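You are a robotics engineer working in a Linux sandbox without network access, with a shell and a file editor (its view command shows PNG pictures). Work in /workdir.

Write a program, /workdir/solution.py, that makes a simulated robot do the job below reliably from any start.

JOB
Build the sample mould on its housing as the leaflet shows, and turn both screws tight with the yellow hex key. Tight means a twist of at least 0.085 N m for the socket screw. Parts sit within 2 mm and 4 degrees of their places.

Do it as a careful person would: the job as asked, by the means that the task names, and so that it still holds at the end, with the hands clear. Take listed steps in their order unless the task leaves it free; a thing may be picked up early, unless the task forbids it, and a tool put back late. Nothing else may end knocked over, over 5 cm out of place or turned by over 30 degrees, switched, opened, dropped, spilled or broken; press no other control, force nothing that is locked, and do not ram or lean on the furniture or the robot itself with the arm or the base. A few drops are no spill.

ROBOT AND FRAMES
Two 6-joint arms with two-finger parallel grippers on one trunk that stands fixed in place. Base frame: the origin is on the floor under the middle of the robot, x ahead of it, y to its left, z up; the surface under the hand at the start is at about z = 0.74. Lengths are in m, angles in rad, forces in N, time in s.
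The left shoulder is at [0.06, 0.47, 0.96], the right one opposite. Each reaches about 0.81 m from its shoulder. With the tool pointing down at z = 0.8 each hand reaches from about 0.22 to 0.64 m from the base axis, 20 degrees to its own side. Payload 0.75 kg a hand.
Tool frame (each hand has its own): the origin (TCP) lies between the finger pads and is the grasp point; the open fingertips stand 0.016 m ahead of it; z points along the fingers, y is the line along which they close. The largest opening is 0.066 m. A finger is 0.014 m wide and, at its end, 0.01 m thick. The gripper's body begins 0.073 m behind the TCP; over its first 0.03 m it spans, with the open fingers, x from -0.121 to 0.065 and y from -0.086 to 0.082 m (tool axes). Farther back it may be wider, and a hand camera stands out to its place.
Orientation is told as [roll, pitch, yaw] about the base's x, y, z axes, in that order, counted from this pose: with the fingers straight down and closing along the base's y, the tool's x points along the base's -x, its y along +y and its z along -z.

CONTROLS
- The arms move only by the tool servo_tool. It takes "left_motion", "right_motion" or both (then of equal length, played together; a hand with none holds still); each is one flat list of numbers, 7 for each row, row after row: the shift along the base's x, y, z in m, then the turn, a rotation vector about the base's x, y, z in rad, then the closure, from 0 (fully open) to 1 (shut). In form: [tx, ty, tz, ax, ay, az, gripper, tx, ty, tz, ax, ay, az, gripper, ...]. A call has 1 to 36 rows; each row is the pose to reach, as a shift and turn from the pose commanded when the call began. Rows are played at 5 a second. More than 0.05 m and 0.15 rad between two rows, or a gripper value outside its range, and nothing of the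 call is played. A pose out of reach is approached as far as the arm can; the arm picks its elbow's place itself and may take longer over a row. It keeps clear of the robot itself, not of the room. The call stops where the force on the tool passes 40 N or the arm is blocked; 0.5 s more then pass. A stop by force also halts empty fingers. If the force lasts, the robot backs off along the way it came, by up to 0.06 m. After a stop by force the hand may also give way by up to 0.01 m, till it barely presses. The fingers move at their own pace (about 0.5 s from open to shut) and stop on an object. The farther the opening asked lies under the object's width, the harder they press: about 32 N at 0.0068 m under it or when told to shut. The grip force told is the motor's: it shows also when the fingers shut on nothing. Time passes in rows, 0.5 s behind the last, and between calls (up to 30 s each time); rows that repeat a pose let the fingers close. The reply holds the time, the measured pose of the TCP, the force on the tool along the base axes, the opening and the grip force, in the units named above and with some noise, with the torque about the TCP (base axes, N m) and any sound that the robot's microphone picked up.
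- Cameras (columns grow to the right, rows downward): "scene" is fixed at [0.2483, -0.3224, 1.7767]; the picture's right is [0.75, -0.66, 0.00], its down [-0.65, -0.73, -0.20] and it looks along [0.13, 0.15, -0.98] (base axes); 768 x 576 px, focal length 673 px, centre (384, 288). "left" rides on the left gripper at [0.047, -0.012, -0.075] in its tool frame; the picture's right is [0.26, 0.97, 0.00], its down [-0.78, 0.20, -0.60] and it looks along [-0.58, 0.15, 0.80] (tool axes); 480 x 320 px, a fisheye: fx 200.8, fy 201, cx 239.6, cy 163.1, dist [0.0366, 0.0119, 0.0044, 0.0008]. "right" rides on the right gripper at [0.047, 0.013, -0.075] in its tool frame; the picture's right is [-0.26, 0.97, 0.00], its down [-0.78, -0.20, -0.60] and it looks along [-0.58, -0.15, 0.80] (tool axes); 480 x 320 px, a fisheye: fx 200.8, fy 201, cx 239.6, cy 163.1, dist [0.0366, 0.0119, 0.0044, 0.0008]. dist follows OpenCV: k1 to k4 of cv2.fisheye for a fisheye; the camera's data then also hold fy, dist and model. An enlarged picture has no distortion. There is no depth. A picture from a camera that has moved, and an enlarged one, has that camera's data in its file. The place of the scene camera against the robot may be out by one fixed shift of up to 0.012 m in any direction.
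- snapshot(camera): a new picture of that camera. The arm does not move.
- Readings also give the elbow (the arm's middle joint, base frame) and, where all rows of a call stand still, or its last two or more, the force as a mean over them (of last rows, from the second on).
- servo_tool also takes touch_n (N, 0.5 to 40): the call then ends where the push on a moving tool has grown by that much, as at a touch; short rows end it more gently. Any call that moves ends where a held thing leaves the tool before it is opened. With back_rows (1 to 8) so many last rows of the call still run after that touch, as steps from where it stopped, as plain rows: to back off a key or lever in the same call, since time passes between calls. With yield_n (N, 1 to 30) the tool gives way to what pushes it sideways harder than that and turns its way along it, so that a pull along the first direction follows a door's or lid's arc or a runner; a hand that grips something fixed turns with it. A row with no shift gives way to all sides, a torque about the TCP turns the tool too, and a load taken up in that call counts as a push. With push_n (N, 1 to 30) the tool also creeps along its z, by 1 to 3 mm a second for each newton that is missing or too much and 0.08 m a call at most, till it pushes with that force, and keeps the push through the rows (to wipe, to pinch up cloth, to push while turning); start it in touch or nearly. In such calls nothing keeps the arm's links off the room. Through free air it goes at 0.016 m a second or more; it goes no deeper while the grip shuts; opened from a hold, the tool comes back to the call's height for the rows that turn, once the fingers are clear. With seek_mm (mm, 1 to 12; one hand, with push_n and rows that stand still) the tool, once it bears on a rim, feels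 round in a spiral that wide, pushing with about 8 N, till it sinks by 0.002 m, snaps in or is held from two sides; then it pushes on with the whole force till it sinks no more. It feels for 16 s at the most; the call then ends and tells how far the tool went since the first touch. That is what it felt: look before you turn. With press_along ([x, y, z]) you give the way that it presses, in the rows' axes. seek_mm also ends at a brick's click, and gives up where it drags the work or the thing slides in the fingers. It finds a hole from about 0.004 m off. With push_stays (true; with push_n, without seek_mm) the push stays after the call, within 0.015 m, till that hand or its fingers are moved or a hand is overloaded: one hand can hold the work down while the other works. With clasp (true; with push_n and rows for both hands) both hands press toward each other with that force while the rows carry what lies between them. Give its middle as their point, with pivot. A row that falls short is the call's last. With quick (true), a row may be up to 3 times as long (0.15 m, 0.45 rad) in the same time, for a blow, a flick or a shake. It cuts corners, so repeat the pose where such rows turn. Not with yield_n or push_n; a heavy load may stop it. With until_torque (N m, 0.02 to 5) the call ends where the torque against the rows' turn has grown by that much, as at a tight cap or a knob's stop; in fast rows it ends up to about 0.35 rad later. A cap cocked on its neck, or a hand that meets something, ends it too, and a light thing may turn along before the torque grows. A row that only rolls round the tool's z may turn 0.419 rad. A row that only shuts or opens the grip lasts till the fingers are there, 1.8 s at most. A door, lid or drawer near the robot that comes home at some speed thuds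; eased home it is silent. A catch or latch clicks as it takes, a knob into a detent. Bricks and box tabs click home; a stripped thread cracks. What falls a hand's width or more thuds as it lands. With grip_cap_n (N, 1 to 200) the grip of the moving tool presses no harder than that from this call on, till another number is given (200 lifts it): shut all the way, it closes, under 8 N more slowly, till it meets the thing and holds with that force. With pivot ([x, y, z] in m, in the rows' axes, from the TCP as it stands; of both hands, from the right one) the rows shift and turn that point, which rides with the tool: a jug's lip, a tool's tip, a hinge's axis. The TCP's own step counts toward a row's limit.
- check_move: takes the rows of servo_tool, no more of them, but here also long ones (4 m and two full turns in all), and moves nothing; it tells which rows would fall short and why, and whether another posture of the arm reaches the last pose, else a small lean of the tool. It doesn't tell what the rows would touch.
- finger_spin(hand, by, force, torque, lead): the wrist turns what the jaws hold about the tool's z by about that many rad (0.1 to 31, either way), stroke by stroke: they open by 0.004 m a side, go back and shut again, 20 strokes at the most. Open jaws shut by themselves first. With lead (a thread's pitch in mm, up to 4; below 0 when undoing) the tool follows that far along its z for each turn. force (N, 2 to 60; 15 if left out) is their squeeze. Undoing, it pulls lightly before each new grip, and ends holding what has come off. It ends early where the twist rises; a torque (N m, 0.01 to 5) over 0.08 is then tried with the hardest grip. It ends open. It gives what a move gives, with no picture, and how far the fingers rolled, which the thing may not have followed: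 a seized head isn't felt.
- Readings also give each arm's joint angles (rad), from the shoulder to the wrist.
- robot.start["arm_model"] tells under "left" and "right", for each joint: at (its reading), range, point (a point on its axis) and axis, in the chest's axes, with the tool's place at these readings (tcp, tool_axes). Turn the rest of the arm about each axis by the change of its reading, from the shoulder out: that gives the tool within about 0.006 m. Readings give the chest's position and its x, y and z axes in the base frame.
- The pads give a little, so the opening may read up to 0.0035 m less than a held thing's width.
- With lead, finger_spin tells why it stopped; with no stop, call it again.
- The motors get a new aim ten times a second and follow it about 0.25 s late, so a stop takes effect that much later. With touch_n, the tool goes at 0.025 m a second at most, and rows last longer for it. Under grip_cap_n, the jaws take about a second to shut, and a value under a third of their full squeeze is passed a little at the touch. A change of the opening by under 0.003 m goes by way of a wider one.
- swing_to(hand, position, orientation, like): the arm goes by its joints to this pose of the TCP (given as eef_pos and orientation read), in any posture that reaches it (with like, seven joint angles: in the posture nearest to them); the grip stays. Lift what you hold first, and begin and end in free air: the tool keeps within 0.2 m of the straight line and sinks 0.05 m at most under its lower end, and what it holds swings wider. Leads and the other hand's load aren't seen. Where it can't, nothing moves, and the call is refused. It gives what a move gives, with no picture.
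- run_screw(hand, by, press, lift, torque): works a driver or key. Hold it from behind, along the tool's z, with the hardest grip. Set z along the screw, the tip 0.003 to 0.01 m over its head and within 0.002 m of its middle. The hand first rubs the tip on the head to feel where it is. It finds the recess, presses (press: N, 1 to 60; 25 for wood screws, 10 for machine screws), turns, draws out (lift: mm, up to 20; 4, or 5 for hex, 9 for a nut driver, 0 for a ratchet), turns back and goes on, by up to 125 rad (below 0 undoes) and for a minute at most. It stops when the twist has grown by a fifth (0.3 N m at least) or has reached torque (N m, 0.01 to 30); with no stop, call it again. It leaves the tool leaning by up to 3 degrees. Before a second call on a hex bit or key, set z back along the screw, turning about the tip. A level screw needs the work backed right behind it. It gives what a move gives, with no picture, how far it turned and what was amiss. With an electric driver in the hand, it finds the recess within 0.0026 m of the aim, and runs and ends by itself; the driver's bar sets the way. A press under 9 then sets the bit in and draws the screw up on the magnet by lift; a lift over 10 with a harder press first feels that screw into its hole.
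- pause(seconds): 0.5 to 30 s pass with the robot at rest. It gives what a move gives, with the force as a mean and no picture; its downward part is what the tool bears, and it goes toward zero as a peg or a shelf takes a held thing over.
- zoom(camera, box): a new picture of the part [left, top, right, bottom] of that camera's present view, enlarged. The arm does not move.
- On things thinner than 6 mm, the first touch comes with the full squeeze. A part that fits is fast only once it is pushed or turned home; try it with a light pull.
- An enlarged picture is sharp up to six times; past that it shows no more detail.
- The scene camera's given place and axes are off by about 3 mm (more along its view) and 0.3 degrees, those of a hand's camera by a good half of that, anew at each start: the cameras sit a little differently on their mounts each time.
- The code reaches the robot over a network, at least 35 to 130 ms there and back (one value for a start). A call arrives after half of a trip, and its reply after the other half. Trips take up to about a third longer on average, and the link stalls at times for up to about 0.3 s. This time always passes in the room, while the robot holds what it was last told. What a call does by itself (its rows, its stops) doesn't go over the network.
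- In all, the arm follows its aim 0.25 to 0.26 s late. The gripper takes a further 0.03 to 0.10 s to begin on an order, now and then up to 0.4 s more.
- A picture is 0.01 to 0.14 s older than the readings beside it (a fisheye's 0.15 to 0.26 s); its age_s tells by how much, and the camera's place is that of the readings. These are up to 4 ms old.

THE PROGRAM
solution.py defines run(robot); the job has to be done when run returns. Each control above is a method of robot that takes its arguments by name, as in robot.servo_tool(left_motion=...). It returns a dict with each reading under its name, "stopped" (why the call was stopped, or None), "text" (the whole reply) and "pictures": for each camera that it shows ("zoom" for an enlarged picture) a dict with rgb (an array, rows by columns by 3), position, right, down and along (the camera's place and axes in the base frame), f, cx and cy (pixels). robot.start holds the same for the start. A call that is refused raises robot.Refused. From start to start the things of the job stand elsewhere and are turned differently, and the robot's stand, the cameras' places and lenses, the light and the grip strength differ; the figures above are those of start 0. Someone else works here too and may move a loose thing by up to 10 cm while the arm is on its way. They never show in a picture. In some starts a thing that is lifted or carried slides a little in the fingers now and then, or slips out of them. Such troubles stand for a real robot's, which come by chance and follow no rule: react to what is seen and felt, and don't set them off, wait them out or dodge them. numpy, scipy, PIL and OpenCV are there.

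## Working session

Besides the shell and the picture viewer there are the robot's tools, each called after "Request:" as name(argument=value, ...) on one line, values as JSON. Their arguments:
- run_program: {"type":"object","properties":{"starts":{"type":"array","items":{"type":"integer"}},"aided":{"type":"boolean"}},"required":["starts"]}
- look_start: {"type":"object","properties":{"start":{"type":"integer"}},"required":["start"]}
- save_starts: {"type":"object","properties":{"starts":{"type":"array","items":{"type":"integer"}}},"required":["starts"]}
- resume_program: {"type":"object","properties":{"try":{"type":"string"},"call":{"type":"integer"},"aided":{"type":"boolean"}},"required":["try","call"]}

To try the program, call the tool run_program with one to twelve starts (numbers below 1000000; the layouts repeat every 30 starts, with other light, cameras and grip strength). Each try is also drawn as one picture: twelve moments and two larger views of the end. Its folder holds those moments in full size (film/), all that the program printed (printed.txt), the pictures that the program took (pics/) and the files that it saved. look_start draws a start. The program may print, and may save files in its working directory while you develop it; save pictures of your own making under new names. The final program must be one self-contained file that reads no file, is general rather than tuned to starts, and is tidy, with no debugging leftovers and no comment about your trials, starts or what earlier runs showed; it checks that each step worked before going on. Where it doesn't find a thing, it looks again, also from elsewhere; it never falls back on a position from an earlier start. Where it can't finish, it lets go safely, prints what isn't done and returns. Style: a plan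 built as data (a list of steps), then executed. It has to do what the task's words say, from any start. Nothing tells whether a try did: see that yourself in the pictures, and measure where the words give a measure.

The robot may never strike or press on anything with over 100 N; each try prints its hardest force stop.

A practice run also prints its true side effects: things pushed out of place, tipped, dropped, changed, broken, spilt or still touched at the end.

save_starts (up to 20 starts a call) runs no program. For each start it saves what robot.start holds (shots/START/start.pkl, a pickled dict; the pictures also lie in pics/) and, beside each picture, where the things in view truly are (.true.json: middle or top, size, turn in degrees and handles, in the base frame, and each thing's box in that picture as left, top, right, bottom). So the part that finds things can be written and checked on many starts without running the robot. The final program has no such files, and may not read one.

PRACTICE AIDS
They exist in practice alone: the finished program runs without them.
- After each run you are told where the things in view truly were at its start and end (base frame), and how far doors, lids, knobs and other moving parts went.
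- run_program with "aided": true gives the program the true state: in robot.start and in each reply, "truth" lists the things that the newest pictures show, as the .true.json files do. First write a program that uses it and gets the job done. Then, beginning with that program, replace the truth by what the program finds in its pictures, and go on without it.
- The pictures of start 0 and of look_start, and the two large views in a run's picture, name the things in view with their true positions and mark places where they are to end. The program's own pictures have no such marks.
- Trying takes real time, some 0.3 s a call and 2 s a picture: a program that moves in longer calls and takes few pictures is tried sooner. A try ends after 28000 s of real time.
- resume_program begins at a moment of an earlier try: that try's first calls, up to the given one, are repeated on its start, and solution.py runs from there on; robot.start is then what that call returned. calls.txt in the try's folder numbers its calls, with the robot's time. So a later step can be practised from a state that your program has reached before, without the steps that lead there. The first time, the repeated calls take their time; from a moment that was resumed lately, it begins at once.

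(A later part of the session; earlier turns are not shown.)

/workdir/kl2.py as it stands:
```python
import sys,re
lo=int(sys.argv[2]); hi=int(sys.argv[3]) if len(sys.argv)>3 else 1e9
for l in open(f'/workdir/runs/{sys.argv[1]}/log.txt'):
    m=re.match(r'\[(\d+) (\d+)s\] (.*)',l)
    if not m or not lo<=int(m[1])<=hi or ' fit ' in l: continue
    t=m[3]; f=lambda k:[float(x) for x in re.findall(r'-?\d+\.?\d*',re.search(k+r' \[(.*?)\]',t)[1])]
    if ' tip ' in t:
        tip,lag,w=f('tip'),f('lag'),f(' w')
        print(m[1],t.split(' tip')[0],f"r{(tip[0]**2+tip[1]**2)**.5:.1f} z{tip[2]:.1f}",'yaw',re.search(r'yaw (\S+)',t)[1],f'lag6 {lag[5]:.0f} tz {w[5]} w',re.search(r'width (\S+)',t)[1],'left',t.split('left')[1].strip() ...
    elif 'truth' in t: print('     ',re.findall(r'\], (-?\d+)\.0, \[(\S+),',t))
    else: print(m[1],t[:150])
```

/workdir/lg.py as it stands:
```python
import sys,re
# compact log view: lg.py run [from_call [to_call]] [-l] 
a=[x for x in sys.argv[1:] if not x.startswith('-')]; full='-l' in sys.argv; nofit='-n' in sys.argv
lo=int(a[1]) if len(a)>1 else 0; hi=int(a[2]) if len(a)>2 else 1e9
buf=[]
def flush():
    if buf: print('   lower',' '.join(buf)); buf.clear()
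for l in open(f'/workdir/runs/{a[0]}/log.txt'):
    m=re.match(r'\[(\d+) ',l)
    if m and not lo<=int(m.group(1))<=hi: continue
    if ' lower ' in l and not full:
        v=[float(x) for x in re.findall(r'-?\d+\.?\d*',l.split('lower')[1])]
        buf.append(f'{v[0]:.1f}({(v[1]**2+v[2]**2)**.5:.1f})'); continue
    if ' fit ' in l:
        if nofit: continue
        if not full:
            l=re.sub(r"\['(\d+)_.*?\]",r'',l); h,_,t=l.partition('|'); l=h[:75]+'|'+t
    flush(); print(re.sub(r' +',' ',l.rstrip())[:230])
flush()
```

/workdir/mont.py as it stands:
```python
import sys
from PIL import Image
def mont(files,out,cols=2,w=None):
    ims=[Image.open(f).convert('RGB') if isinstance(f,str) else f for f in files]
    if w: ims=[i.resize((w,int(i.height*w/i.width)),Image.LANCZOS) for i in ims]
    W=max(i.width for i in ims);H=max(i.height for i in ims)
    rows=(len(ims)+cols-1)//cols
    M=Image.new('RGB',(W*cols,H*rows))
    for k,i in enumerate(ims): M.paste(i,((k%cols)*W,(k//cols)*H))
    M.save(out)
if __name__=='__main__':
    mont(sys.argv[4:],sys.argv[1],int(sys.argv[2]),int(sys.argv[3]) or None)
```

```bash
cd /workdir && tail -n 3 runs/029_start38/log.txt | cut -c1-150; ls -l --time-style=full-iso runs/029_start38/ov | awk '{print $7, $9}' | sed 's/\.[0-9]* / /' | awk 'NR%14==0' | tr '\n' ';'; echo; python3 kl2.py 029_start38 988 1400
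```

```text
[3833 3837s] fit ['3833_r'] Q=0.84 cpu=0.2 key sta:0.83/72 key:0.81/90 | key[0.4, 0.1, 0.3, -0.6, -0.6, 0.6] right[-0.4, 0.0, 1.0, 0.0, 0.1, -0.2]
[3835 3852s] PRINT Not done: tighten the first screw; tighten the second screw; put the key back; take the hands away
[3835 3852s] END cpu=472
16:55:29 0067_r.jpg;16:57:38 0146_r.jpg;16:59:56 0239_l.jpg;17:03:10 0345_r.jpg;17:05:44 0453_s.jpg;17:07:51 0533_l.jpg;17:10:54 0641_l.jpg;17:15:52 0739_r.jpg;17:19:16 0815_s.jpg;17:21:29 0908_r.jpg;17:23:55 0988_l.jpg;17:31:10 1110_r.jpg;17:42:54 1271_r.jpg;17:51:38 1399_r.jpg;17:56:10 1536_l.jpg;18:07:39 1696_l.jpg;18:18:21 1859_l.jpg;18:28:51 1985_l.jpg;18:35:18 2127_r.jpg;18:45:45 2299_r.jpg;18:56:29 2464_r.jpg;19:05:22 2599_r.jpg;19:09:19 2724_l.jpg;19:19:39 2881_l.jpg;19:29:03 3039_l.jpg;19:37:23 3182_l.jpg;19:39:39 3298_r.jpg;19:49:46 3455_r.jpg;20:01:04 3613_r.jpg;20:12:03 3773_r.jpg;
988 seated screw [0.24 0.07 0.36 0.07 0.41 0.  ]
988 CHECKPOINT 15 988
988 ##### tighten the first screw cpu=205
1003 grip right 7.0 -> 14.9 [ 0.48  0.6  -0.22  0.2  -0.29  0.12]
1036 turned False r1.3 z4.1 yaw -250.0 lag6 -0 tz -0.02 w 0.0148 left 2024
1042 SLID key [-1.26  0.51 -1.49 -0.26 -0.92  0.77] 0.7152719632156884 0.8215036253241147
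1042 measured r2.5 z10.3 yaw -250.1 lag6 1 tz -0.02 w 0.0148 left 2013
1059 turned False r1.1 z3.0 yaw -250.1 lag6 -4 tz 0.0 w 0.0148 left 2013
1065 measured r2.1 z7.3 yaw -250.0 lag6 0 tz 0.02 w 0.0148 left 1976
1082 turned False r1.2 z3.4 yaw -250.0 lag6 -4 tz 0.03 w 0.0148 left 1976
1088 measured r1.8 z9.0 yaw -249.9 lag6 1 tz 0.03 w 0.0148 left 2021
1105 turned False r1.4 z6.6 yaw -249.9 lag6 -8 tz 0.0 w 0.0148 left 2021
1111 measured r0.2 z6.5 yaw -249.9 lag6 0 tz 0.0 w 0.0148 left 2009
1128 turned False r1.1 z3.1 yaw -249.9 lag6 -4 tz 0.0 w 0.0148 left 2009
1134 measured r2.3 z8.3 yaw -250.2 lag6 0 tz -0.02 w 0.0148 left 1990
1152 turned False r1.2 z3.3 yaw -250.2 lag6 2 tz -0.02 w 0.0148 left 1990
1158 measured r2.1 z7.3 yaw -250.0 lag6 0 tz -0.01 w 0.0148 left 2035
1175 turned False r1.1 z3.2 yaw -250.0 lag6 4 tz -0.03 w 0.0148 left 2035
1181 measured r0.6 z7.1 yaw -249.9 lag6 -2 tz -0.02 w 0.0148 left 2044
1197 turned False r1.0 z3.3 yaw -249.9 lag6 -2 tz 0.01 w 0.0148 left 2044
1203 measured r1.5 z7.5 yaw -250.0 lag6 -2 tz 0.08 w 0.0148 left 2024
1220 turned False r1.3 z3.5 yaw -250.0 lag6 -2 tz -0.01 w 0.0148 left 2024
1226 measured r0.5 z6.4 yaw -249.9 lag6 -2 tz 0.01 w 0.0148 left 2065
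1243 turned False r1.3 z3.2 yaw -249.9 lag6 -4 tz 0.03 w 0.0148 left 2065
1249 measured r0.8 z7.6 yaw -249.8 lag6 0 tz -0.02 w 0.0148 left 2073
1266 turned False r1.2 z3.8 yaw -249.8 lag6 -2 tz 0.03 w 0.0148 left 2073
1272 measured r1.2 z7.0 yaw -250.1 lag6 -0 tz 0.05 w 0.0148 left 2081
1289 turned False r1.0 z3.5 yaw -250.1 lag6 2 tz 0.02 w 0.0148 left 2081
1295 measured r2.4 z7.8 yaw -249.8 lag6 -2 tz 0.03 w 0.0148 left 2062
1312 turned False r2.6 z7.6 yaw -249.8 lag6 8 tz 0.0 w 0.0148 left 2062
1318 measured r1.7 z7.3 yaw -250.0 lag6 0 tz 0.0 w 0.0148 left 2050
1336 turned False r2.3 z3.5 yaw -250.0 lag6 3 tz 0.08 w 0.0148 left 2050
1342 measured r0.2 z6.1 yaw -249.7 lag6 -1 tz 0.02 w 0.0148 left 2095
1359 turned False r1.6 z3.6 yaw -249.7 lag6 -3 tz 0.0 w 0.0148 left 2095
1365 measured r2.3 z8.2 yaw -249.9 lag6 -0 tz 0.0 w 0.0148 left 2007
1382 turned False r2.0 z7.5 yaw -249.9 lag6 8 tz 0.01 w 0.0148 left 2007
1388 PRINT Trouble at "tighten the first screw": the key has slid in the fingers
1394   room 0.0
1400   room 0.0
1400   lower 55.2 [-1.29  5.34 -0.02  2.54  0.48 -0.12] [-4.2  0.3  6.9] 0
```

```bash
cd /workdir && python3 lg.py 029_start38 988 1090 | cut -c1-330; ls runs/029_start38/ov | awk '$1>"0990" && $1<"1090"' | tr '\n' ' '
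```

```text
[988 1231s] fit Q=0.77 cpu=1.0 housing:0.73/236 cavity :0.84/590 ejector:0| left[0.2, -0.4, -0.8, 0.1, 0.1, -0.1]
[988 1231s] seated screw [0.24 0.07 0.36 0.07 0.41 0. ]
[988 1231s] CHECKPOINT 15 988
[988 1231s] ##### tighten the first screw cpu=205
[992 1239s] fit Q=0.75 cpu=0.2 key sta:0.79/79 key:0.70/122 | key[-1.2, 0.5, -0.0, 0.1, 0.2, 0.3] right[1.4, 0.2, 0.4, -0.0, 0.5, -0.2]
[999 1245s] fit Q=0.73 cpu=0.2 key sta:0.82/46 key:0.67/123 | key[0.4, -0.6, 0.3, -0.2, -0.1, 0.1] right[0.6, -0.4, 1.0, -0.4, 0.2, 0.2]
[1003 1249s] grip right 7.0 -> 14.9 [ 0.48 0.6 -0.22 0.2 -0.29 0.12]
[1009 1254s] fit Q=0.72 cpu=0.1 key:0.72/119 | key[1.3, -0.7, 4.6, -1.0, -1.0, 0.3]
[1009 1254s] fit Q=0.75 cpu=0.1 key:0.75/119 | key[1.4, -0.9, 5.4, -1.2, -1.1, 0.2]
[1009 1254s] fit Q=0.75 cpu=0.1 screw r:0.73/31 key sta:0.69/43 key:0.72/1| key[1.3, -0.5, 4.6, -0.9, -1.0, 0.2] right[0.8, -0.2, -1.0, -0.1, -0.0, 0.2]
[1013 1260s] fit Q=0.72 cpu=0.3 key:0.72/215 | key[-0.4, -0.5, 0.8, -0.3, 0.2, 0.2] right[-0.1, -0.2, 1.7, -0.0, 0.4, 0.0] left[-0.2, -0.0, -0.4, 0.2, -0.5, -0.1]
[1013 1260s] fit Q=0.74 cpu=0.2 key:0.74/203 | key[-0.4, -1.0, 1.0, -0.7, 0.2, 0.4] right[-0.1, -0.2, 1.7, -0.1, 0.4, 0.0] left[-0.2, -0.0, -0.4, 0.2, -0.5, -0.1]
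[1013 1260s] fit Q=0.73 cpu=1.0 housing:0.70/183 cavity :0.81/605 ejector:| key[-0.5, -0.8, 0.8, -0.4, 0.2, 0.1] right[0.8, 0.2, 0.3, -0.2, -0.3, -0.1] left[0.8, 0.0, -0.4, 0.4, -0.0, -0.2]
[1020 1266s] fit Q=0.72 cpu=0.3 key:0.72/224 |
[1020 1266s] fit Q=0.75 cpu=0.2 key:0.75/229 | right[-0.1, -0.4, 1.5, 0.0, 0.2, 0.0]
[1020 1266s] fit Q=0.73 cpu=0.9 housing:0.65/169 cavity :0.81/605 ejector:| key[-0.5, -0.0, -0.3, -0.1, 0.3, 0.2]
[1036 1282s] turned False tip [ 0.88 -0.95 4.1 ] yaw -250.0 lean [-0.6 0.5] lag [ 3.8 -5.5 -5.5 0.5 2.7 -0. ] w [-0.1 2.1 12.7 -0.14 0.09 -0.02] width 0.0148 left 2024
[1042 1286s] fit Q=0.72 cpu=0.2 key:0.72/200 | key[1.0, -0.1, 0.3, -0.1, -0.7, -0.2]
[1042 1286s] fit Q=0.82 cpu=0.1 key:0.82/218 | key[1.3, 0.5, 1.5, 0.2, -0.9, -0.8] right[0.0, -0.2, 1.1, 0.0, 0.1, 0.0] left[-0.3, -0.0, -0.5, 0.1, -0.8, -0.0]
[1042 1286s] SLID key [-1.26 0.51 -1.49 -0.26 -0.92 0.77] 0.7152719632156884 0.8215036253241147
[1042 1286s] fit Q=0.75 cpu=0.8 housing:0.63/167 cavity :0.81/613 ejector:|
[1042 1286s] measured tip [-0.58 2.45 10.32] yaw -250.1 lean [ 0.6 -0.7] lag [ 0.2 24.5 5.6 -1.6 3.4 1.1] w [-6.8 -3.4 -5.3 0.11 -0.27 -0.02] width 0.0148 left 2013
[1059 1302s] turned False tip [ 0.56 -0.97 3.04] yaw -250.1 lean [-0. -0.] lag [-0.4 -7.6 -2.5 -0.1 3.2 -3.8] w [-5.2 -3.8 9.8 0.04 -0.13 0. ] width 0.0148 left 2013
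[1065 1306s] fit Q=0.80 cpu=0.2 key:0.80/205 |
[1065 1306s] fit Q=0.83 cpu=0.1 key:0.83/223 | right[-0.0, -0.2, 1.1, 0.1, -0.1, 0.0] left[-0.2, 0.0, -0.4, -0.0, -0.7, -0.0]
[1065 1306s] fit Q=0.73 cpu=1.3 housing:0.63/193 cavity :0.84/606 ejector:| key[0.9, -0.0, 0.1, 0.0, -0.5, -0.0] right[1.0, 0.0, -0.1, -0.0, -0.3, -0.3] left[-0.2, -1.0, 0.0, 0.2, 0.1, -0.4]
[1065 1306s] measured tip [1.85 1.04 7.35] yaw -250.0 lean [ 0.2 -0.8] lag [-0.1 23. 6.1 -0.2 0.8 0.1] w [-5.2 -3.4 -3.3 0.15 -0.33 0.02] width 0.0148 left 1976
[1082 1322s] turned False tip [ 0.43 -1.07 3.44] yaw -250.0 lean [-0.1 0.1] lag [-3. -8.8 -5.2 -0.6 3.5 -4. ] w [ 3.6 1.3 15.8 -0.22 0.29 0.03] width 0.0148 left 1976
[1088 1326s] fit Q=0.80 cpu=0.2 key:0.80/203 |
[1088 1326s] fit Q=0.83 cpu=0.1 key:0.83/223 | right[-0.0, -0.2, 1.1, 0.1, -0.1, 0.0] left[-0.3, -0.0, -0.5, -0.0, -0.8, 0.0]
[1088 1326s] fit Q=0.73 cpu=0.8 housing:0.64/188 cavity :0.81/593 ejector:| right[0.0, -0.8, 0.1, -0.2, 0.0, -0.0]
[1088 1326s] measured tip [-0.05 -1.79 9.03] yaw -249.9 lean [0.3 0.4] lag [ 0.6 23. 6.5 -1.7 -1.5 1. ] w [ 5.6 4.4 1.8 -0.15 0.22 0.03] width 0.0148 left 2021
0992_r.jpg 0999_r.jpg 1009_r.jpg 1012_r.jpg 1013_l.jpg 1019_r.jpg 1020_l.jpg 1041_r.jpg 1042_l.jpg 1064_r.jpg 1065_l.jpg 1087_r.jpg 1088_l.jpg 
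```

```bash
cd /workdir && d=runs/029_start38/ov; python3 mont.py v/a.png 2 760 $d/1064_r.jpg $d/1065_l.jpg $d/1009_r.jpg $d/1088_l.jpg
```

```text
(no output)
```

View /workdir/v/a.png

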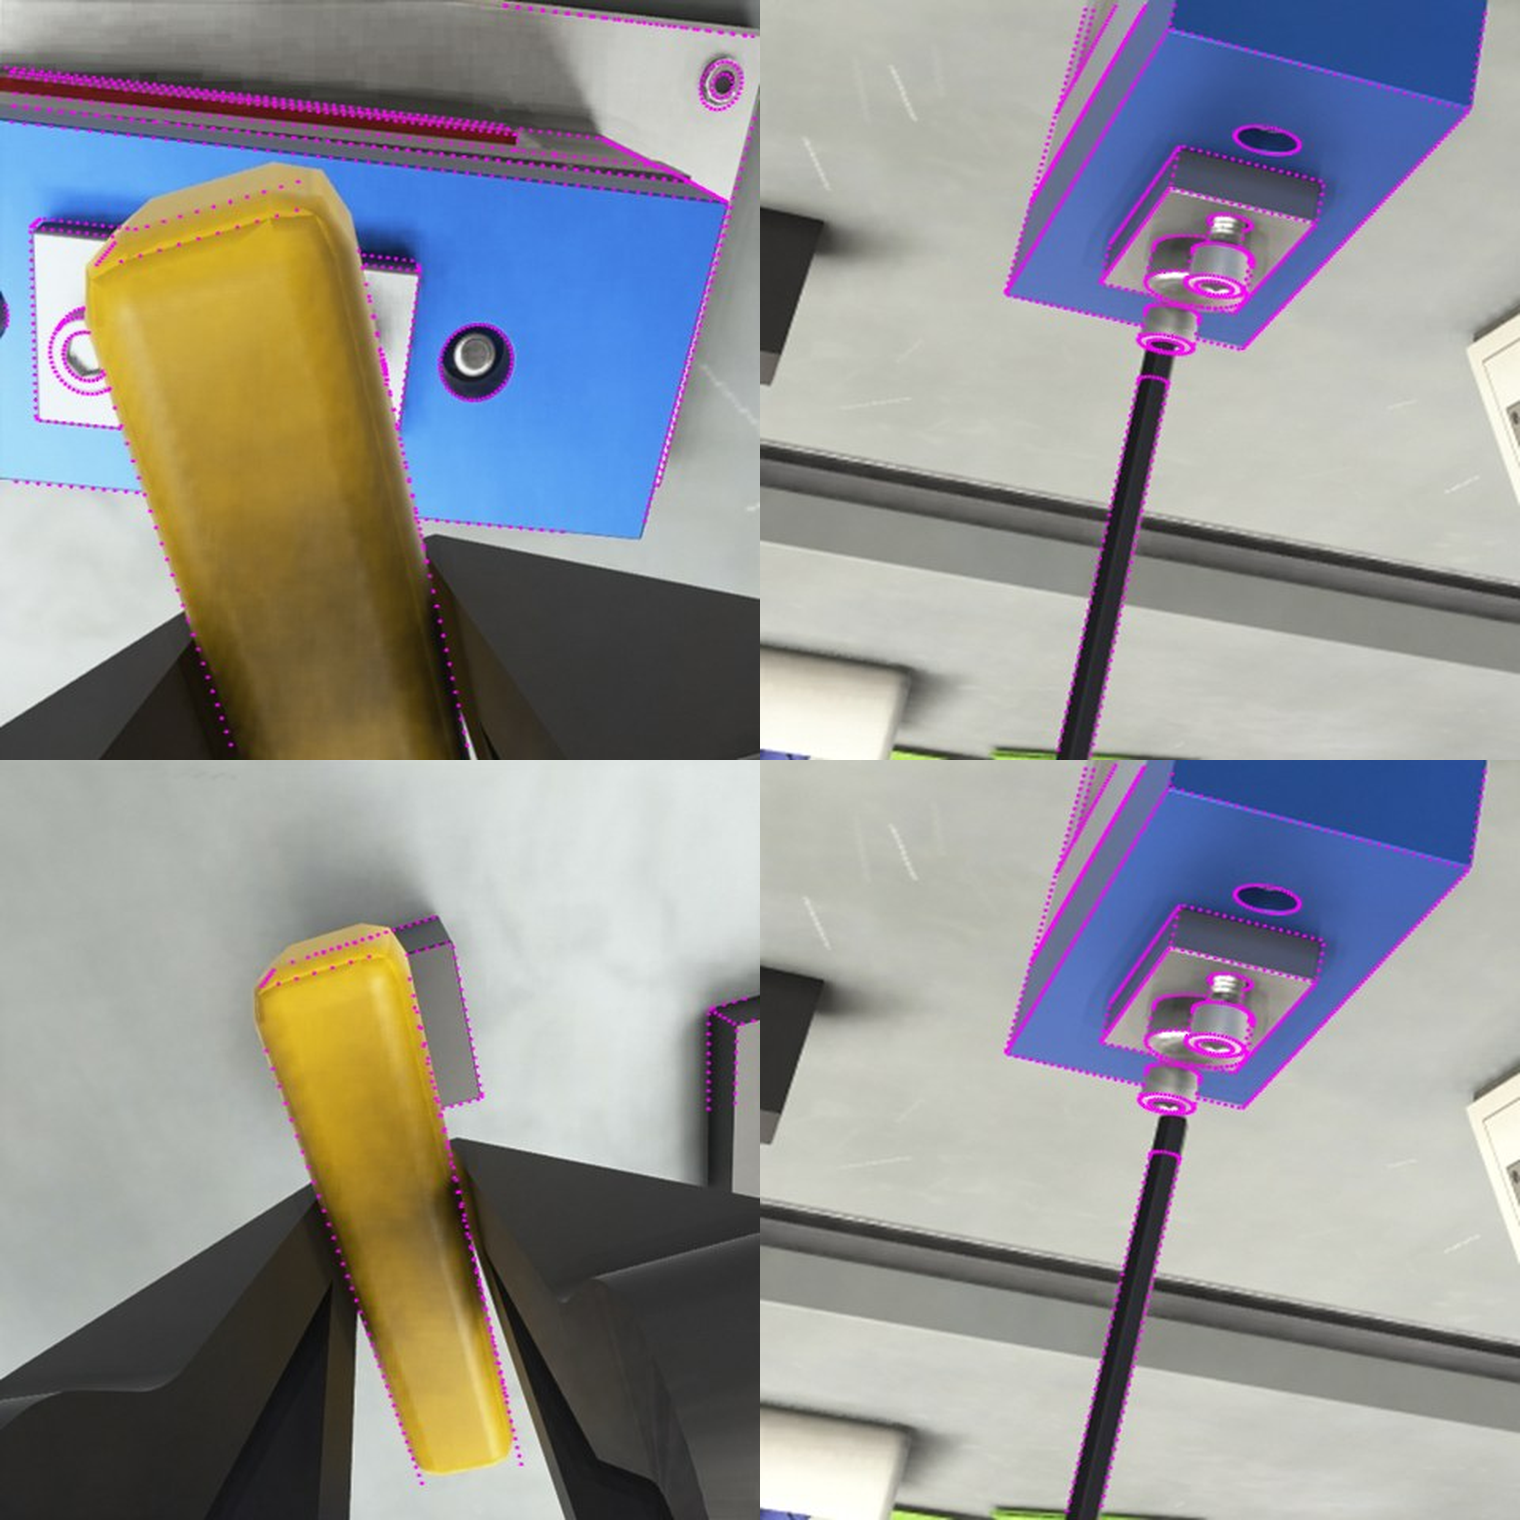

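```bash
cd /workdir && cat src/b_shape.py src/c_fit.py src/d_things.py src/e_belief.py
```

```text
# ---------------------------------------------------------------- shapes

class Solid:
    """A convex body, kept as the planes of its faces."""

    def __init__(self, corners):
        self.corners = np.asarray(corners, float)
        self.planes = np.unique(np.round(ConvexHull(self.corners).equations, 7), axis=0)
        self.middle = (self.corners.min(0) + self.corners.max(0)) / 2
        self.radius = np.linalg.norm(self.corners - self.middle, axis=1).max()

    def skeleton(self, step):
        """Points along the edges."""
        hull = ConvexHull(self.corners)
        points = [self.corners[hull.vertices]]
        for k, others in enumerate(hull.neighbors):
            for n in others[others > k]:
                a, b = self.corners[np.intersect1d(hull.simplices[k], hull.simplices[n])]
                if hull.equations[k, :3] @ hull.equations[n, :3] < 0.999 and norm(b - a) > step:
                    points.append(np.linspace(a, b, int(norm(b - a) / step) + 2)[1:-1])
        return np.vstack(points)

    def outside(self, point):
        return (self.planes[:, :3] @ point + self.planes[:, 3]).max()

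    def hides(self, eye, points, grown):
        at_eye = self.planes[:, :3] @ eye + self.planes[:, 3] - grown
        rate = (points - eye) @ self.planes[:, :3].T
        with np.errstate(divide='ignore', invalid='ignore'):
            t = -at_eye / rate
        enter = np.where(rate < 0, t, 0).max(1)
        leave = np.where(rate > 0, t, 1).min(1)
        return np.maximum(enter, 0) < np.minimum(leave, 1)


def box_corners(xs, ys, zs):
    return np.array([[x, y, z] for x in xs for y in ys for z in zs], float)


class Shape:
    """The visible edges of a thing and the solids that it fills. Sizes are given in mm."""

    def __init__(self, grain=6):
        self.lines, self.rings, self.flanks, self.solids = [], [], [], []
        self.grain = grain * MM

    def solid(self, corners):
        self.solids.append(Solid(np.asarray(corners, float) * MM))
        return self

    def outline(self, corners, closed=True):
        corners = np.asarray(corners, float) * MM
        ends = np.roll(corners, -1, 0) if closed else corners[1:]
        self.lines += list(zip(corners, ends))
        return self

    def rectangle(self, xs, ys, z):
        return self.outline([(xs[0], ys[0], z), (xs[1], ys[0], z), (xs[1], ys[1], z), (xs[0], ys[1], z)])

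    def block(self, xs, ys, zs, filled=True):
        for z in zs:
            self.rectangle(xs, ys, z)
        for x in xs:
            for y in ys:
                self.outline([(x, y, zs[0]), (x, y, zs[1])], closed=False)
        return self.solid(box_corners(xs, ys, zs)) if filled else self

    def ring(self, x, y, z, diameter):
        self.rings.append((np.array([x, y, z]) * MM, diameter / 2 * MM))
        return self

    def rod(self, x, y, zs, diameter, top=None, rims=(True, True)):
        """An upright cylinder or, with another diameter at its top, a cone."""
        widths = (diameter, top or diameter)
        self.flanks.append([(np.array([x, y, z]) * MM, d / 2 * MM) for z, d in zip(zs, widths)])
        for z, d, rim in zip(zs, widths, rims):
            if rim:
                self.ring(x, y, z, d)
        angles = np.arange(12) * np.pi / 6
        return self.solid([(x + d / 2 * np.cos(a), y + d / 2 * np.sin(a), z)
                           for z, d in zip(zs, widths) for a in angles])

    def join(self, other, at):
        at = np.asarray(at) * MM
        self.lines += [(a + at, b + at) for a, b in other.lines]
        self.rings += [(middle + at, radius) for middle, radius in other.rings]
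        self.flanks += [[(middle + at, radius) for middle, radius in flank] for flank in other.flanks]
        self.solids += [Solid(solid.corners + at) for solid in other.solids]
        return self

    @cached_property
    def corners(self):
        points = np.vstack([solid.corners for solid in self.solids])
        return points[ConvexHull(points).vertices]

    @cached_property
    def middle(self):
        return (self.corners.min(0) + self.corners.max(0)) / 2

    @cached_property
    def radius(self):
        return np.linalg.norm(self.corners - self.middle, axis=1).max()

    @cached_property
    def inner(self):
        """Points inside the largest solid."""
        solid = max(self.solids, key=lambda solid: np.prod(np.ptp(solid.corners, axis=0)))
        return 0.7 * solid.corners + 0.3 * solid.middle

    @cached_property
    def skeleton(self):
        return np.vstack([solid.skeleton(max(self.grain, solid.radius / 8)) for solid in self.solids])

    @cached_property
    def planes(self):
        most = max(len(solid.planes) for solid in self.solids)
        return np.stack([np.resize(solid.planes, (most, 4)) for solid in self.solids], 1)

    def distance(self, points, within):
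        """How near the nearest of the points comes, up to a limit; below zero inside."""
        points = points[((points - self.middle) ** 2).sum(1) < (self.radius + within) ** 2]
        if not len(points):
            return within
        return min(within, (self.planes[..., :3] @ points.T + self.planes[..., 3:]).max(0).min())

    def edge_points(self, eye, step):
        """Points on the edges as seen from the eye, their directions and the number of each one's edge."""
        lines = list(self.lines)
        for (low, r_low), (high, r_high) in self.flanks:
            away = max(norm((eye - low)[:2]), 1e-9)
            height = (eye - low)[2] / (high - low)[2]
            cosine = (r_low + (r_high - r_low) * height) / away
            if abs(cosine) < 0.9:
                for side in (-1, 1):
                    out = heading(np.arctan2(eye[1] - low[1], eye[0] - low[0]) + side * np.arccos(cosine))
                    lines.append((low + r_low * out, high + r_high * out))
        points, directions = [], []
        for a, b in lines:
            count = int(np.clip(norm(b - a) / step, 1, 80))
            points.append(a + (np.arange(count)[:, None] + 0.5) / count * (b - a))
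            directions.append(np.tile(unit(b - a), (count, 1)))
        for middle, radius in self.rings:
            count = 2 * int(np.clip(2 * np.pi * radius / step, 5, 24))
            angles = np.arange(count) * 2 * np.pi / count
            cos, sin, zero = np.cos(angles), np.sin(angles), np.zeros(count)
            points.append(middle + radius * np.c_[cos, sin, zero])
            directions.append(np.c_[-sin, cos, zero])
        numbers = np.repeat(np.arange(len(points)), [len(p) for p in points])
        return np.vstack(points), np.vstack(directions), numbers


class Node:
    """A pose, relative to a parent if there is one."""

    def __init__(self, T, parent=None, shape=None):
        self.T, self.parent, self.shape = T, parent, shape

    @property
    def world(self):
        return self.T if self.parent is None else self.parent.world @ self.T

    def lineage(self):
        return [self] + ([] if self.parent is None else self.parent.lineage())

    def sensitivity(self):
        """How the pose, in its own axes, changes with the numbers that the belief keeps for it."""
        return np.eye(6)

    def correct(self, step):
        self.T = self.T @ pose(step[:3], rot(step[3:]))


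def spread_of(shift_mm, turn_deg, axes=np.eye(3)):
    """The covariance of a pose that may be off by so much along and about these axes."""
    sizes = np.r_[np.ones(3) * shift_mm * MM, np.ones(3) * turn_deg * DEG]
    both = block_diag(axes, axes)
    return both @ np.diag(sizes ** 2 + 1e-12) @ both.T


# ---------------------------------------------------------------- pictures and edge fitting

DIRECTIONS = 8


def camera_pose(picture):
    axes = np.array([picture['right'], picture['down'], picture['along']], float).T
    u, _, vt = np.linalg.svd(axes)
    return pose(picture['position'], u @ vt)


class View:
    """An undistorted picture, the node of its camera and the things that may block it."""

    def __init__(self, picture, node, screens=()):
        self.rgb = np.asarray(picture['rgb'])[..., :3]
        self.f = float(picture['f'])
        self.centre = np.array([picture['cx'], picture['cy']], float) - 0.5
        self.size = np.array(self.rgb.shape[1::-1])
        self.node, self.screens = node, list(screens)
        self.maps = {}

    @cached_property
    def smooth(self):
        return cv2.GaussianBlur(self.rgb.astype(np.float32), (0, 0), 0.8)

    @cached_property
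    def edges(self):
        return oriented_edges(self.smooth)

    def part(self, low, high, scale=1.0):
        """The view between two corners, at another scale."""
        low = np.clip(low, 0, self.size - 16).astype(int)
        high = np.clip(high, low + 16, self.size).astype(int)
        rgb = cv2.resize(self.rgb[low[1]:high[1], low[0]:high[0]], None, fx=scale, fy=scale, interpolation=cv2.INTER_AREA)
        cx, cy = (self.centre + 0.5 - low) * scale
        return View(dict(rgb=rgb, f=self.f * scale, cx=cx, cy=cy), self.node, self.screens)

    def around(self, points, margin):
        pixels = self.project(points)[0]
        return self.part(pixels.min(0) - margin, pixels.max(0) + margin)

    def project(self, points):
        local = carry(inv(self.node.world), points)
        depth = np.maximum(local[..., 2:], 1e-4)
        return self.centre + self.f * local[..., :2] / depth, local[..., 2]

    def inside(self, pixels, border=3):
        return np.all((pixels > border) & (pixels < self.size - 1 - border), -1)

    def on_plane(self, pixels, height):
        T = self.node.world
        flat_rays = (np.asarray(pixels, float) - self.centre) / self.f
        rays = np.concatenate([flat_rays, np.ones_like(flat_rays[..., :1])], -1) @ T[:3, :3].T
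        return T[:3, 3] + rays * ((height - T[2, 3]) / rays[..., 2:])

    def colours(self, pixels):
        pixels = np.asarray(pixels, np.float32)
        grid = pixels.reshape(len(pixels), -1, 2)
        found = cv2.remap(self.smooth, grid[..., 0], grid[..., 1], cv2.INTER_LINEAR, borderMode=cv2.BORDER_REPLICATE)
        return found.reshape(pixels.shape[:-1] + (3,))

    def edge_evidence(self, blur, directions, pixels):
        """How much of an edge lies across these directions near these pixels."""
        shrink = max(1, blur // 2)
        if blur not in self.maps:
            kernel = np.ones((2 * int(blur / 2 + 0.5) + 1,) * 2, np.uint8)
            self.maps[blur] = np.array([
                cv2.GaussianBlur(cv2.dilate(m, kernel)[::shrink, ::shrink], (0, 0), 0.6 * blur / shrink)
                for m in self.edges])
        maps = self.maps[blur]
        columns, rows = (np.clip((pixels[..., k] / shrink + 0.5).astype(np.int32), 0, maps.shape[2 - k] - 1)
                         for k in (0, 1))
        return maps[directions, rows, columns]

    def straight_evidence(self, blur, directions, pixels):
        """The same, less for edges that run the other way."""
        crossed = (directions + DIRECTIONS // 2) % DIRECTIONS
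        return self.edge_evidence(blur, directions, pixels) - 0.5 * self.edge_evidence(blur, crossed, pixels)

    def clear(self, points, things):
        return in_sight(self.node.world[:3, 3], points, [(t.shape, t.world) for t in things], self.screens)


def in_sight(eye, points, bodies, screens):
    """Which points no body and no screen hides from the eye. Screens are less exact, so they count as larger."""
    seen = np.ones(len(points), bool)
    lengths = np.linalg.norm(points - eye, axis=1)
    rays = (points - eye) / lengths[:, None]

    def passing(middle, radius):
        along = np.clip(rays @ middle, 0, lengths)
        return seen & (middle @ middle - along * (2 * rays @ middle - along) < (radius + 2 * MM) ** 2)

    for (shape, T), grown in [(b, -0.12 * MM) for b in bodies] + [(s, 0.3 * MM) for s in screens]:
        if not shape.solids or not passing(carry(T, shape.middle) - eye, shape.radius).any():
            continue
        local_eye, local = (eye - T[:3, 3]) @ T[:3, :3], (points - T[:3, 3]) @ T[:3, :3]
        for solid in shape.solids:
            near = passing(carry(T, solid.middle) - eye, solid.radius)
            if near.any() and solid.outside(local_eye) > grown:
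                seen[near] = ~solid.hides(local_eye, local[near], grown)
    return seen


def oriented_edges(image, level=3.0):
    gx = cv2.Sobel(image, cv2.CV_32F, 1, 0, scale=1 / 8)
    gy = cv2.Sobel(image, cv2.CV_32F, 0, 1, scale=1 / 8)
    xx, yy, xy = (cv2.GaussianBlur(m.mean(2), (0, 0), 0.7) for m in (gx * gx, gy * gy, gx * gy))
    strength = np.sqrt(np.hypot(xx - yy, 2 * xy))
    weight = strength ** 2 / (strength ** 2 + level ** 2)
    cos, sin = (xx - yy) / (strength ** 2 + 1e-6), 2 * xy / (strength ** 2 + 1e-6)
    angles = np.arange(DIRECTIONS, dtype=np.float32) * np.float32(2 * np.pi / DIRECTIONS)
    return np.array([weight * np.maximum(cos * np.cos(a) + sin * np.sin(a), 0) ** 2 for a in angles], np.float32)


class Trace:
    """The edge points of one thing in one view, and how they move with the free nodes."""

    def __init__(self, view, thing, others, free, spacing, whole=False):
        camera, T = view.node.world, thing.world
        eye = carry(inv(T), camera[:3, 3])
        step = spacing * max(norm(eye) - 0.03, 0.05) / view.f
        points, directions, numbers = thing.shape.edge_points(eye, step)
        points, directions = carry(T, points), directions @ T[:3, :3].T
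        pixels, depth = view.project(points)
        along = view.project(points + 1e-4 * directions)[0] - pixels
        speed = np.linalg.norm(along, axis=1)
        keep = (whole | view.inside(pixels)) & (depth > 0.02) & (speed * depth > 0.2e-4 * view.f)
        keep[keep] = in_sight(camera[:3, 3], points[keep], [(t.shape, t.world) for t in others], () if whole else view.screens)
        self.view, self.thing = view, thing
        self.pixels, self.numbers, points = pixels[keep], numbers[keep], points[keep]
        self.points, self.along = points, along[keep] / speed[keep, None]
        self.normals = self.along[:, ::-1] * [-1, 1]
        self.directions = np.round(np.arctan2(*self.normals.T[::-1]) / np.pi * DIRECTIONS).astype(int) % DIRECTIONS
        slope = (self.pixels - view.centre) / view.f
        lens = (camera[:3, :2].T[None] - slope[..., None] * camera[:3, 2]) * (view.f / depth[keep])[:, None, None]
        self.motion = np.zeros((len(points), 2, 6 * len(free)))
        for k, node in enumerate(free):
            sign = (node in thing.lineage()) - (node in view.node.lineage())
            if sign:
                W = node.world
                arms = np.cross((points - W[:3, 3])[:, None], lens)
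                self.motion[..., 6 * k:6 * k + 6] = sign * np.concatenate([lens @ W[:3, :3], arms @ W[:3, :3]], -1)
        self.rows = np.einsum('ni,nij->nj', self.normals, self.motion)

    def search(self, reach):
        """The strongest few edges along each point's normal: their offsets and how sure each is."""
        steps = np.arange(-reach - 1.5, reach + 1.6, 0.5)
        line = self.pixels[:, None] + steps[None, :, None] * self.normals[:, None]
        profile = sum(self.view.colours(line + s * self.along[:, None]) for s in (-1.5, 0, 1.5)) / 3
        slope = np.sqrt(((profile[:, 2:] - profile[:, :-2]) ** 2).mean(-1))
        left, middle, right = slope[:, :-2], slope[:, 1:-1], slope[:, 2:]
        peaks = np.where((middle > left) & (middle >= right), middle, 0)
        best = np.argsort(-peaks, 1)[:, :4]
        a, b, c, height = (np.take_along_axis(m, best, 1) for m in (left, middle, right, peaks))
        self.offsets = steps[2:-2][best] + 0.25 * (c - a) / np.maximum(2 * b - a - c, 1e-3) * (height > 0)
        self.sureness = height ** 2 / (height ** 2 + 2.5 ** 2) * np.sqrt(height / np.maximum(height[:, :1], 1e-6))


class Fit:
    """Moves the free nodes until the things' edges lie on the edges in the views."""

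    def __init__(self, views, things, free, prior, blockers=()):
        self.views, self.things, self.free = list(views), list(things), list(free)
        self.blockers = list(dict.fromkeys(self.things + list(blockers)))
        self.start = [node.T.copy() for node in self.free]
        self.prior = self.covariance = prior
        self.support, self.seen = {}, {}

    def traces(self, spacing):
        found = [Trace(view, thing, self.blockers, self.free, spacing) for view in self.views for thing in self.things]
        return [trace for trace in found if len(trace.pixels) > 2]

    def offset(self):
        steps = [inv(T) @ node.T for T, node in zip(self.start, self.free)]
        return np.concatenate([np.r_[S[:3, 3], rotvec(S)] for S in steps])

    def move(self, step):
        for node, part in zip(self.free, step.reshape(-1, 6)):
            Node.correct(node, part)

    def undo(self):
        for T, node in zip(self.start, self.free):
            node.T = T.copy()

    def run(self, tries=800):
        """Search as widely as the prior asks for, then refine."""
        traces = self.traces(9)
        if traces:
            root = np.linalg.cholesky(self.prior)
            rows = np.vstack([t.rows for t in traces]) @ root
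            sweeps, ways = np.linalg.svd(rows / np.sqrt(len(rows)), full_matrices=False)[1:]
            if norm(sweeps) > 2.5:
                self.rough(traces, root @ ways[sweeps > 0.5][:8].T, norm(sweeps), tries)
            self.fine((7, 4, 3) if norm(sweeps) > 1.2 else (4, 3))
        return self

    def rough(self, traces, root, sweep, tries):
        """A random search over the prior, narrowing round the best guesses."""
        random = np.random.default_rng(0)
        size = root.shape[1]
        guesses = random.standard_normal((tries, size)) * random.choice([0.7, 1.4], (tries, 1))
        guesses[0] = 0
        count = sum(len(t.pixels) for t in traces)
        for blur in [b for b in (12, 8, 8, 5, 5, 3, 3, 2, 2) if b <= max(3, 0.7 * sweep)]:
            score = -0.004 * (guesses ** 2).sum(1)
            for t in traces:
                moves = (t.motion @ root).reshape(-1, size).astype(np.float32)
                at = (guesses.astype(np.float32) @ moves.T).reshape(tries, -1, 2) + t.pixels.astype(np.float32)
                score = score + t.view.edge_evidence(blur, t.directions, at).sum(1) / count
            best = guesses[np.argsort(-score)[:tries // 25]]
            parents = best[(random.random(tries) ** 2 * len(best)).astype(int)]
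            mix = best[random.integers(len(best), size=tries)] - best[random.integers(len(best), size=tries)]
            guesses = parents + mix * random.random((tries, 1)) * 0.7 + random.standard_normal((tries, size)) * min(
                0.3, 0.25 * blur / sweep)
            guesses[:len(best)] = best
        self.move(root @ guesses[0])

    def fine(self, reaches=(8, 4, 3)):
        """Least squares on the edges found near each point, each weighed by how well it agrees."""
        information = np.linalg.inv(self.prior)
        for reach in reaches:
            traces = self.traces(5)
            self.support, self.seen = dict.fromkeys(self.things, 0.0), dict.fromkeys(self.things, 0)
            if not traces:
                break
            for t in traces:
                t.search(reach)
            rows = np.vstack([t.rows for t in traces])
            offsets = np.vstack([t.offsets for t in traces])
            sureness = np.vstack([t.sureness for t in traces])
            share = np.concatenate([1 / np.sqrt(np.bincount(t.numbers)[t.numbers]) for t in traces])
            pull, step = information @ self.offset(), np.zeros(len(information))
            for width in np.geomspace(reach / 2, max(0.8, reach / 6), 7):
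                misses = offsets - (rows @ step)[:, None]
                likely = sureness * np.exp(-0.5 * (misses / width) ** 2)
                weights = likely / (likely.sum(1, keepdims=True) + 0.15)
                scaled = weights * share[:, None] / max(0.6, 0.5 * width) ** 2
                normal = rows.T @ (rows * scaled.sum(1)[:, None]) + information
                step = np.linalg.solve(normal, rows.T @ (scaled * offsets).sum(1) - pull)
            self.covariance = np.linalg.inv(normal)
            self.move(step)
            hits = (sureness * np.exp(-0.5 * (misses / 1.2) ** 2)).max(1)
            for t, part in zip(traces, np.split(hits, np.cumsum([len(t.pixels) for t in traces]))):
                self.support[t.thing] += part.sum()
                self.seen[t.thing] += len(part)
        return self

    def quality(self, things=None):
        """The share of the things' visible edges that the views bear out."""
        things = self.things if things is None else things
        return sum(self.support.get(t, 0) for t in things) / (sum(self.seen.get(t, 0) for t in things) + 5)

    def spread(self, node):
        k = 6 * self.free.index(node)
        return self.covariance[k:k + 6, k:k + 6]


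class Thing(Node):
    def __init__(self, kind, T):
        super().__init__(T, shape=SHAPES[kind])
        self.kind, self.fixed = kind, kind in FURNITURE

    @property
    def middle(self):
        return carry(self.world, self.shape.middle)

    @property
    def corners(self):
        return carry(self.world, self.shape.corners)


class Obstacles:
    """Bodies to keep clear of, and the table."""

    def __init__(self, bodies, table=TABLE):
        self.bodies, self.table = [(shape, T, inv(T)) for shape, T in bodies], table
        corners = [carry(T, shape.corners) for shape, T in bodies]
        self.low = np.array([c.min(0) for c in corners]).reshape(-1, 3)
        self.high = np.array([c.max(0) for c in corners]).reshape(-1, 3)

    def room(self, bodies, within):
        """How near these bodies come to an obstacle, up to a limit."""
        for shape, T in bodies:
            corners, back = carry(T, shape.corners), inv(T)
            low, high = corners.min(0), corners.max(0)
            within = min(within, low[2] - self.table)
            reach = max(within, 0)
            for k in np.flatnonzero(((self.low < high + reach) & (self.high > low - reach)).all(1)):
                other, place, other_back = self.bodies[k]
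                within = min(within, other.distance(carry(other_back @ T, shape.skeleton), reach),
                             shape.distance(carry(back @ place, other.skeleton), reach))
        return within


# ---------------------------------------------------------------- what is known, and how well

class Belief:
    """The joint covariance of all poses and of the arms' errors: an extended Kalman filter."""

    def __init__(self):
        self.P = np.zeros((0, 0))
        self.slots = {}

    def enter(self, node, spread):
        """Start afresh with this node."""
        if node not in self.slots:
            self.slots[node] = slice(len(self.P), len(self.P) + len(spread))
            self.P = block_diag(self.P, spread)
        self.fade(node, np.zeros(len(spread)), spread)

    def loosen(self, node, spread):
        self.fade(node, np.ones(len(spread)), spread)

    def fade(self, node, kept, spread):
        slot = self.slots[node]
        self.P[slot] *= kept[:, None]
        self.P[:, slot] *= kept
        self.P[slot, slot] += spread

    def sensitivity(self, nodes):
        G = np.zeros((6 * len(nodes), len(self.P)))
        for k, node in enumerate(nodes):
            G[6 * k:6 * k + 6, self.slots[node]] = node.sensitivity()
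        return G

    def spread(self, nodes):
        G = self.sensitivity(nodes)
        return G @ self.P @ G.T + 1e-12 * np.eye(len(G))

    def fit(self, views, things, blockers=()):
        nodes = [n for node in list(things) + [view.node for view in views] for n in node.lineage()]
        free = [node for node in dict.fromkeys(nodes) if node in self.slots]
        return Fit(views, things, free, self.spread(free), blockers)

    def absorb(self, fit):
        """Take over a fit's result, and what follows from it for everything else."""
        offset = fit.offset()
        fit.undo()
        gain = np.linalg.solve(fit.prior, self.sensitivity(fit.free) @ self.P).T
        self.P -= gain @ (fit.prior - fit.covariance) @ gain.T
        self.P = (self.P + self.P.T) / 2
        for node, slot in self.slots.items():
            node.correct(gain[slot] @ offset)
```

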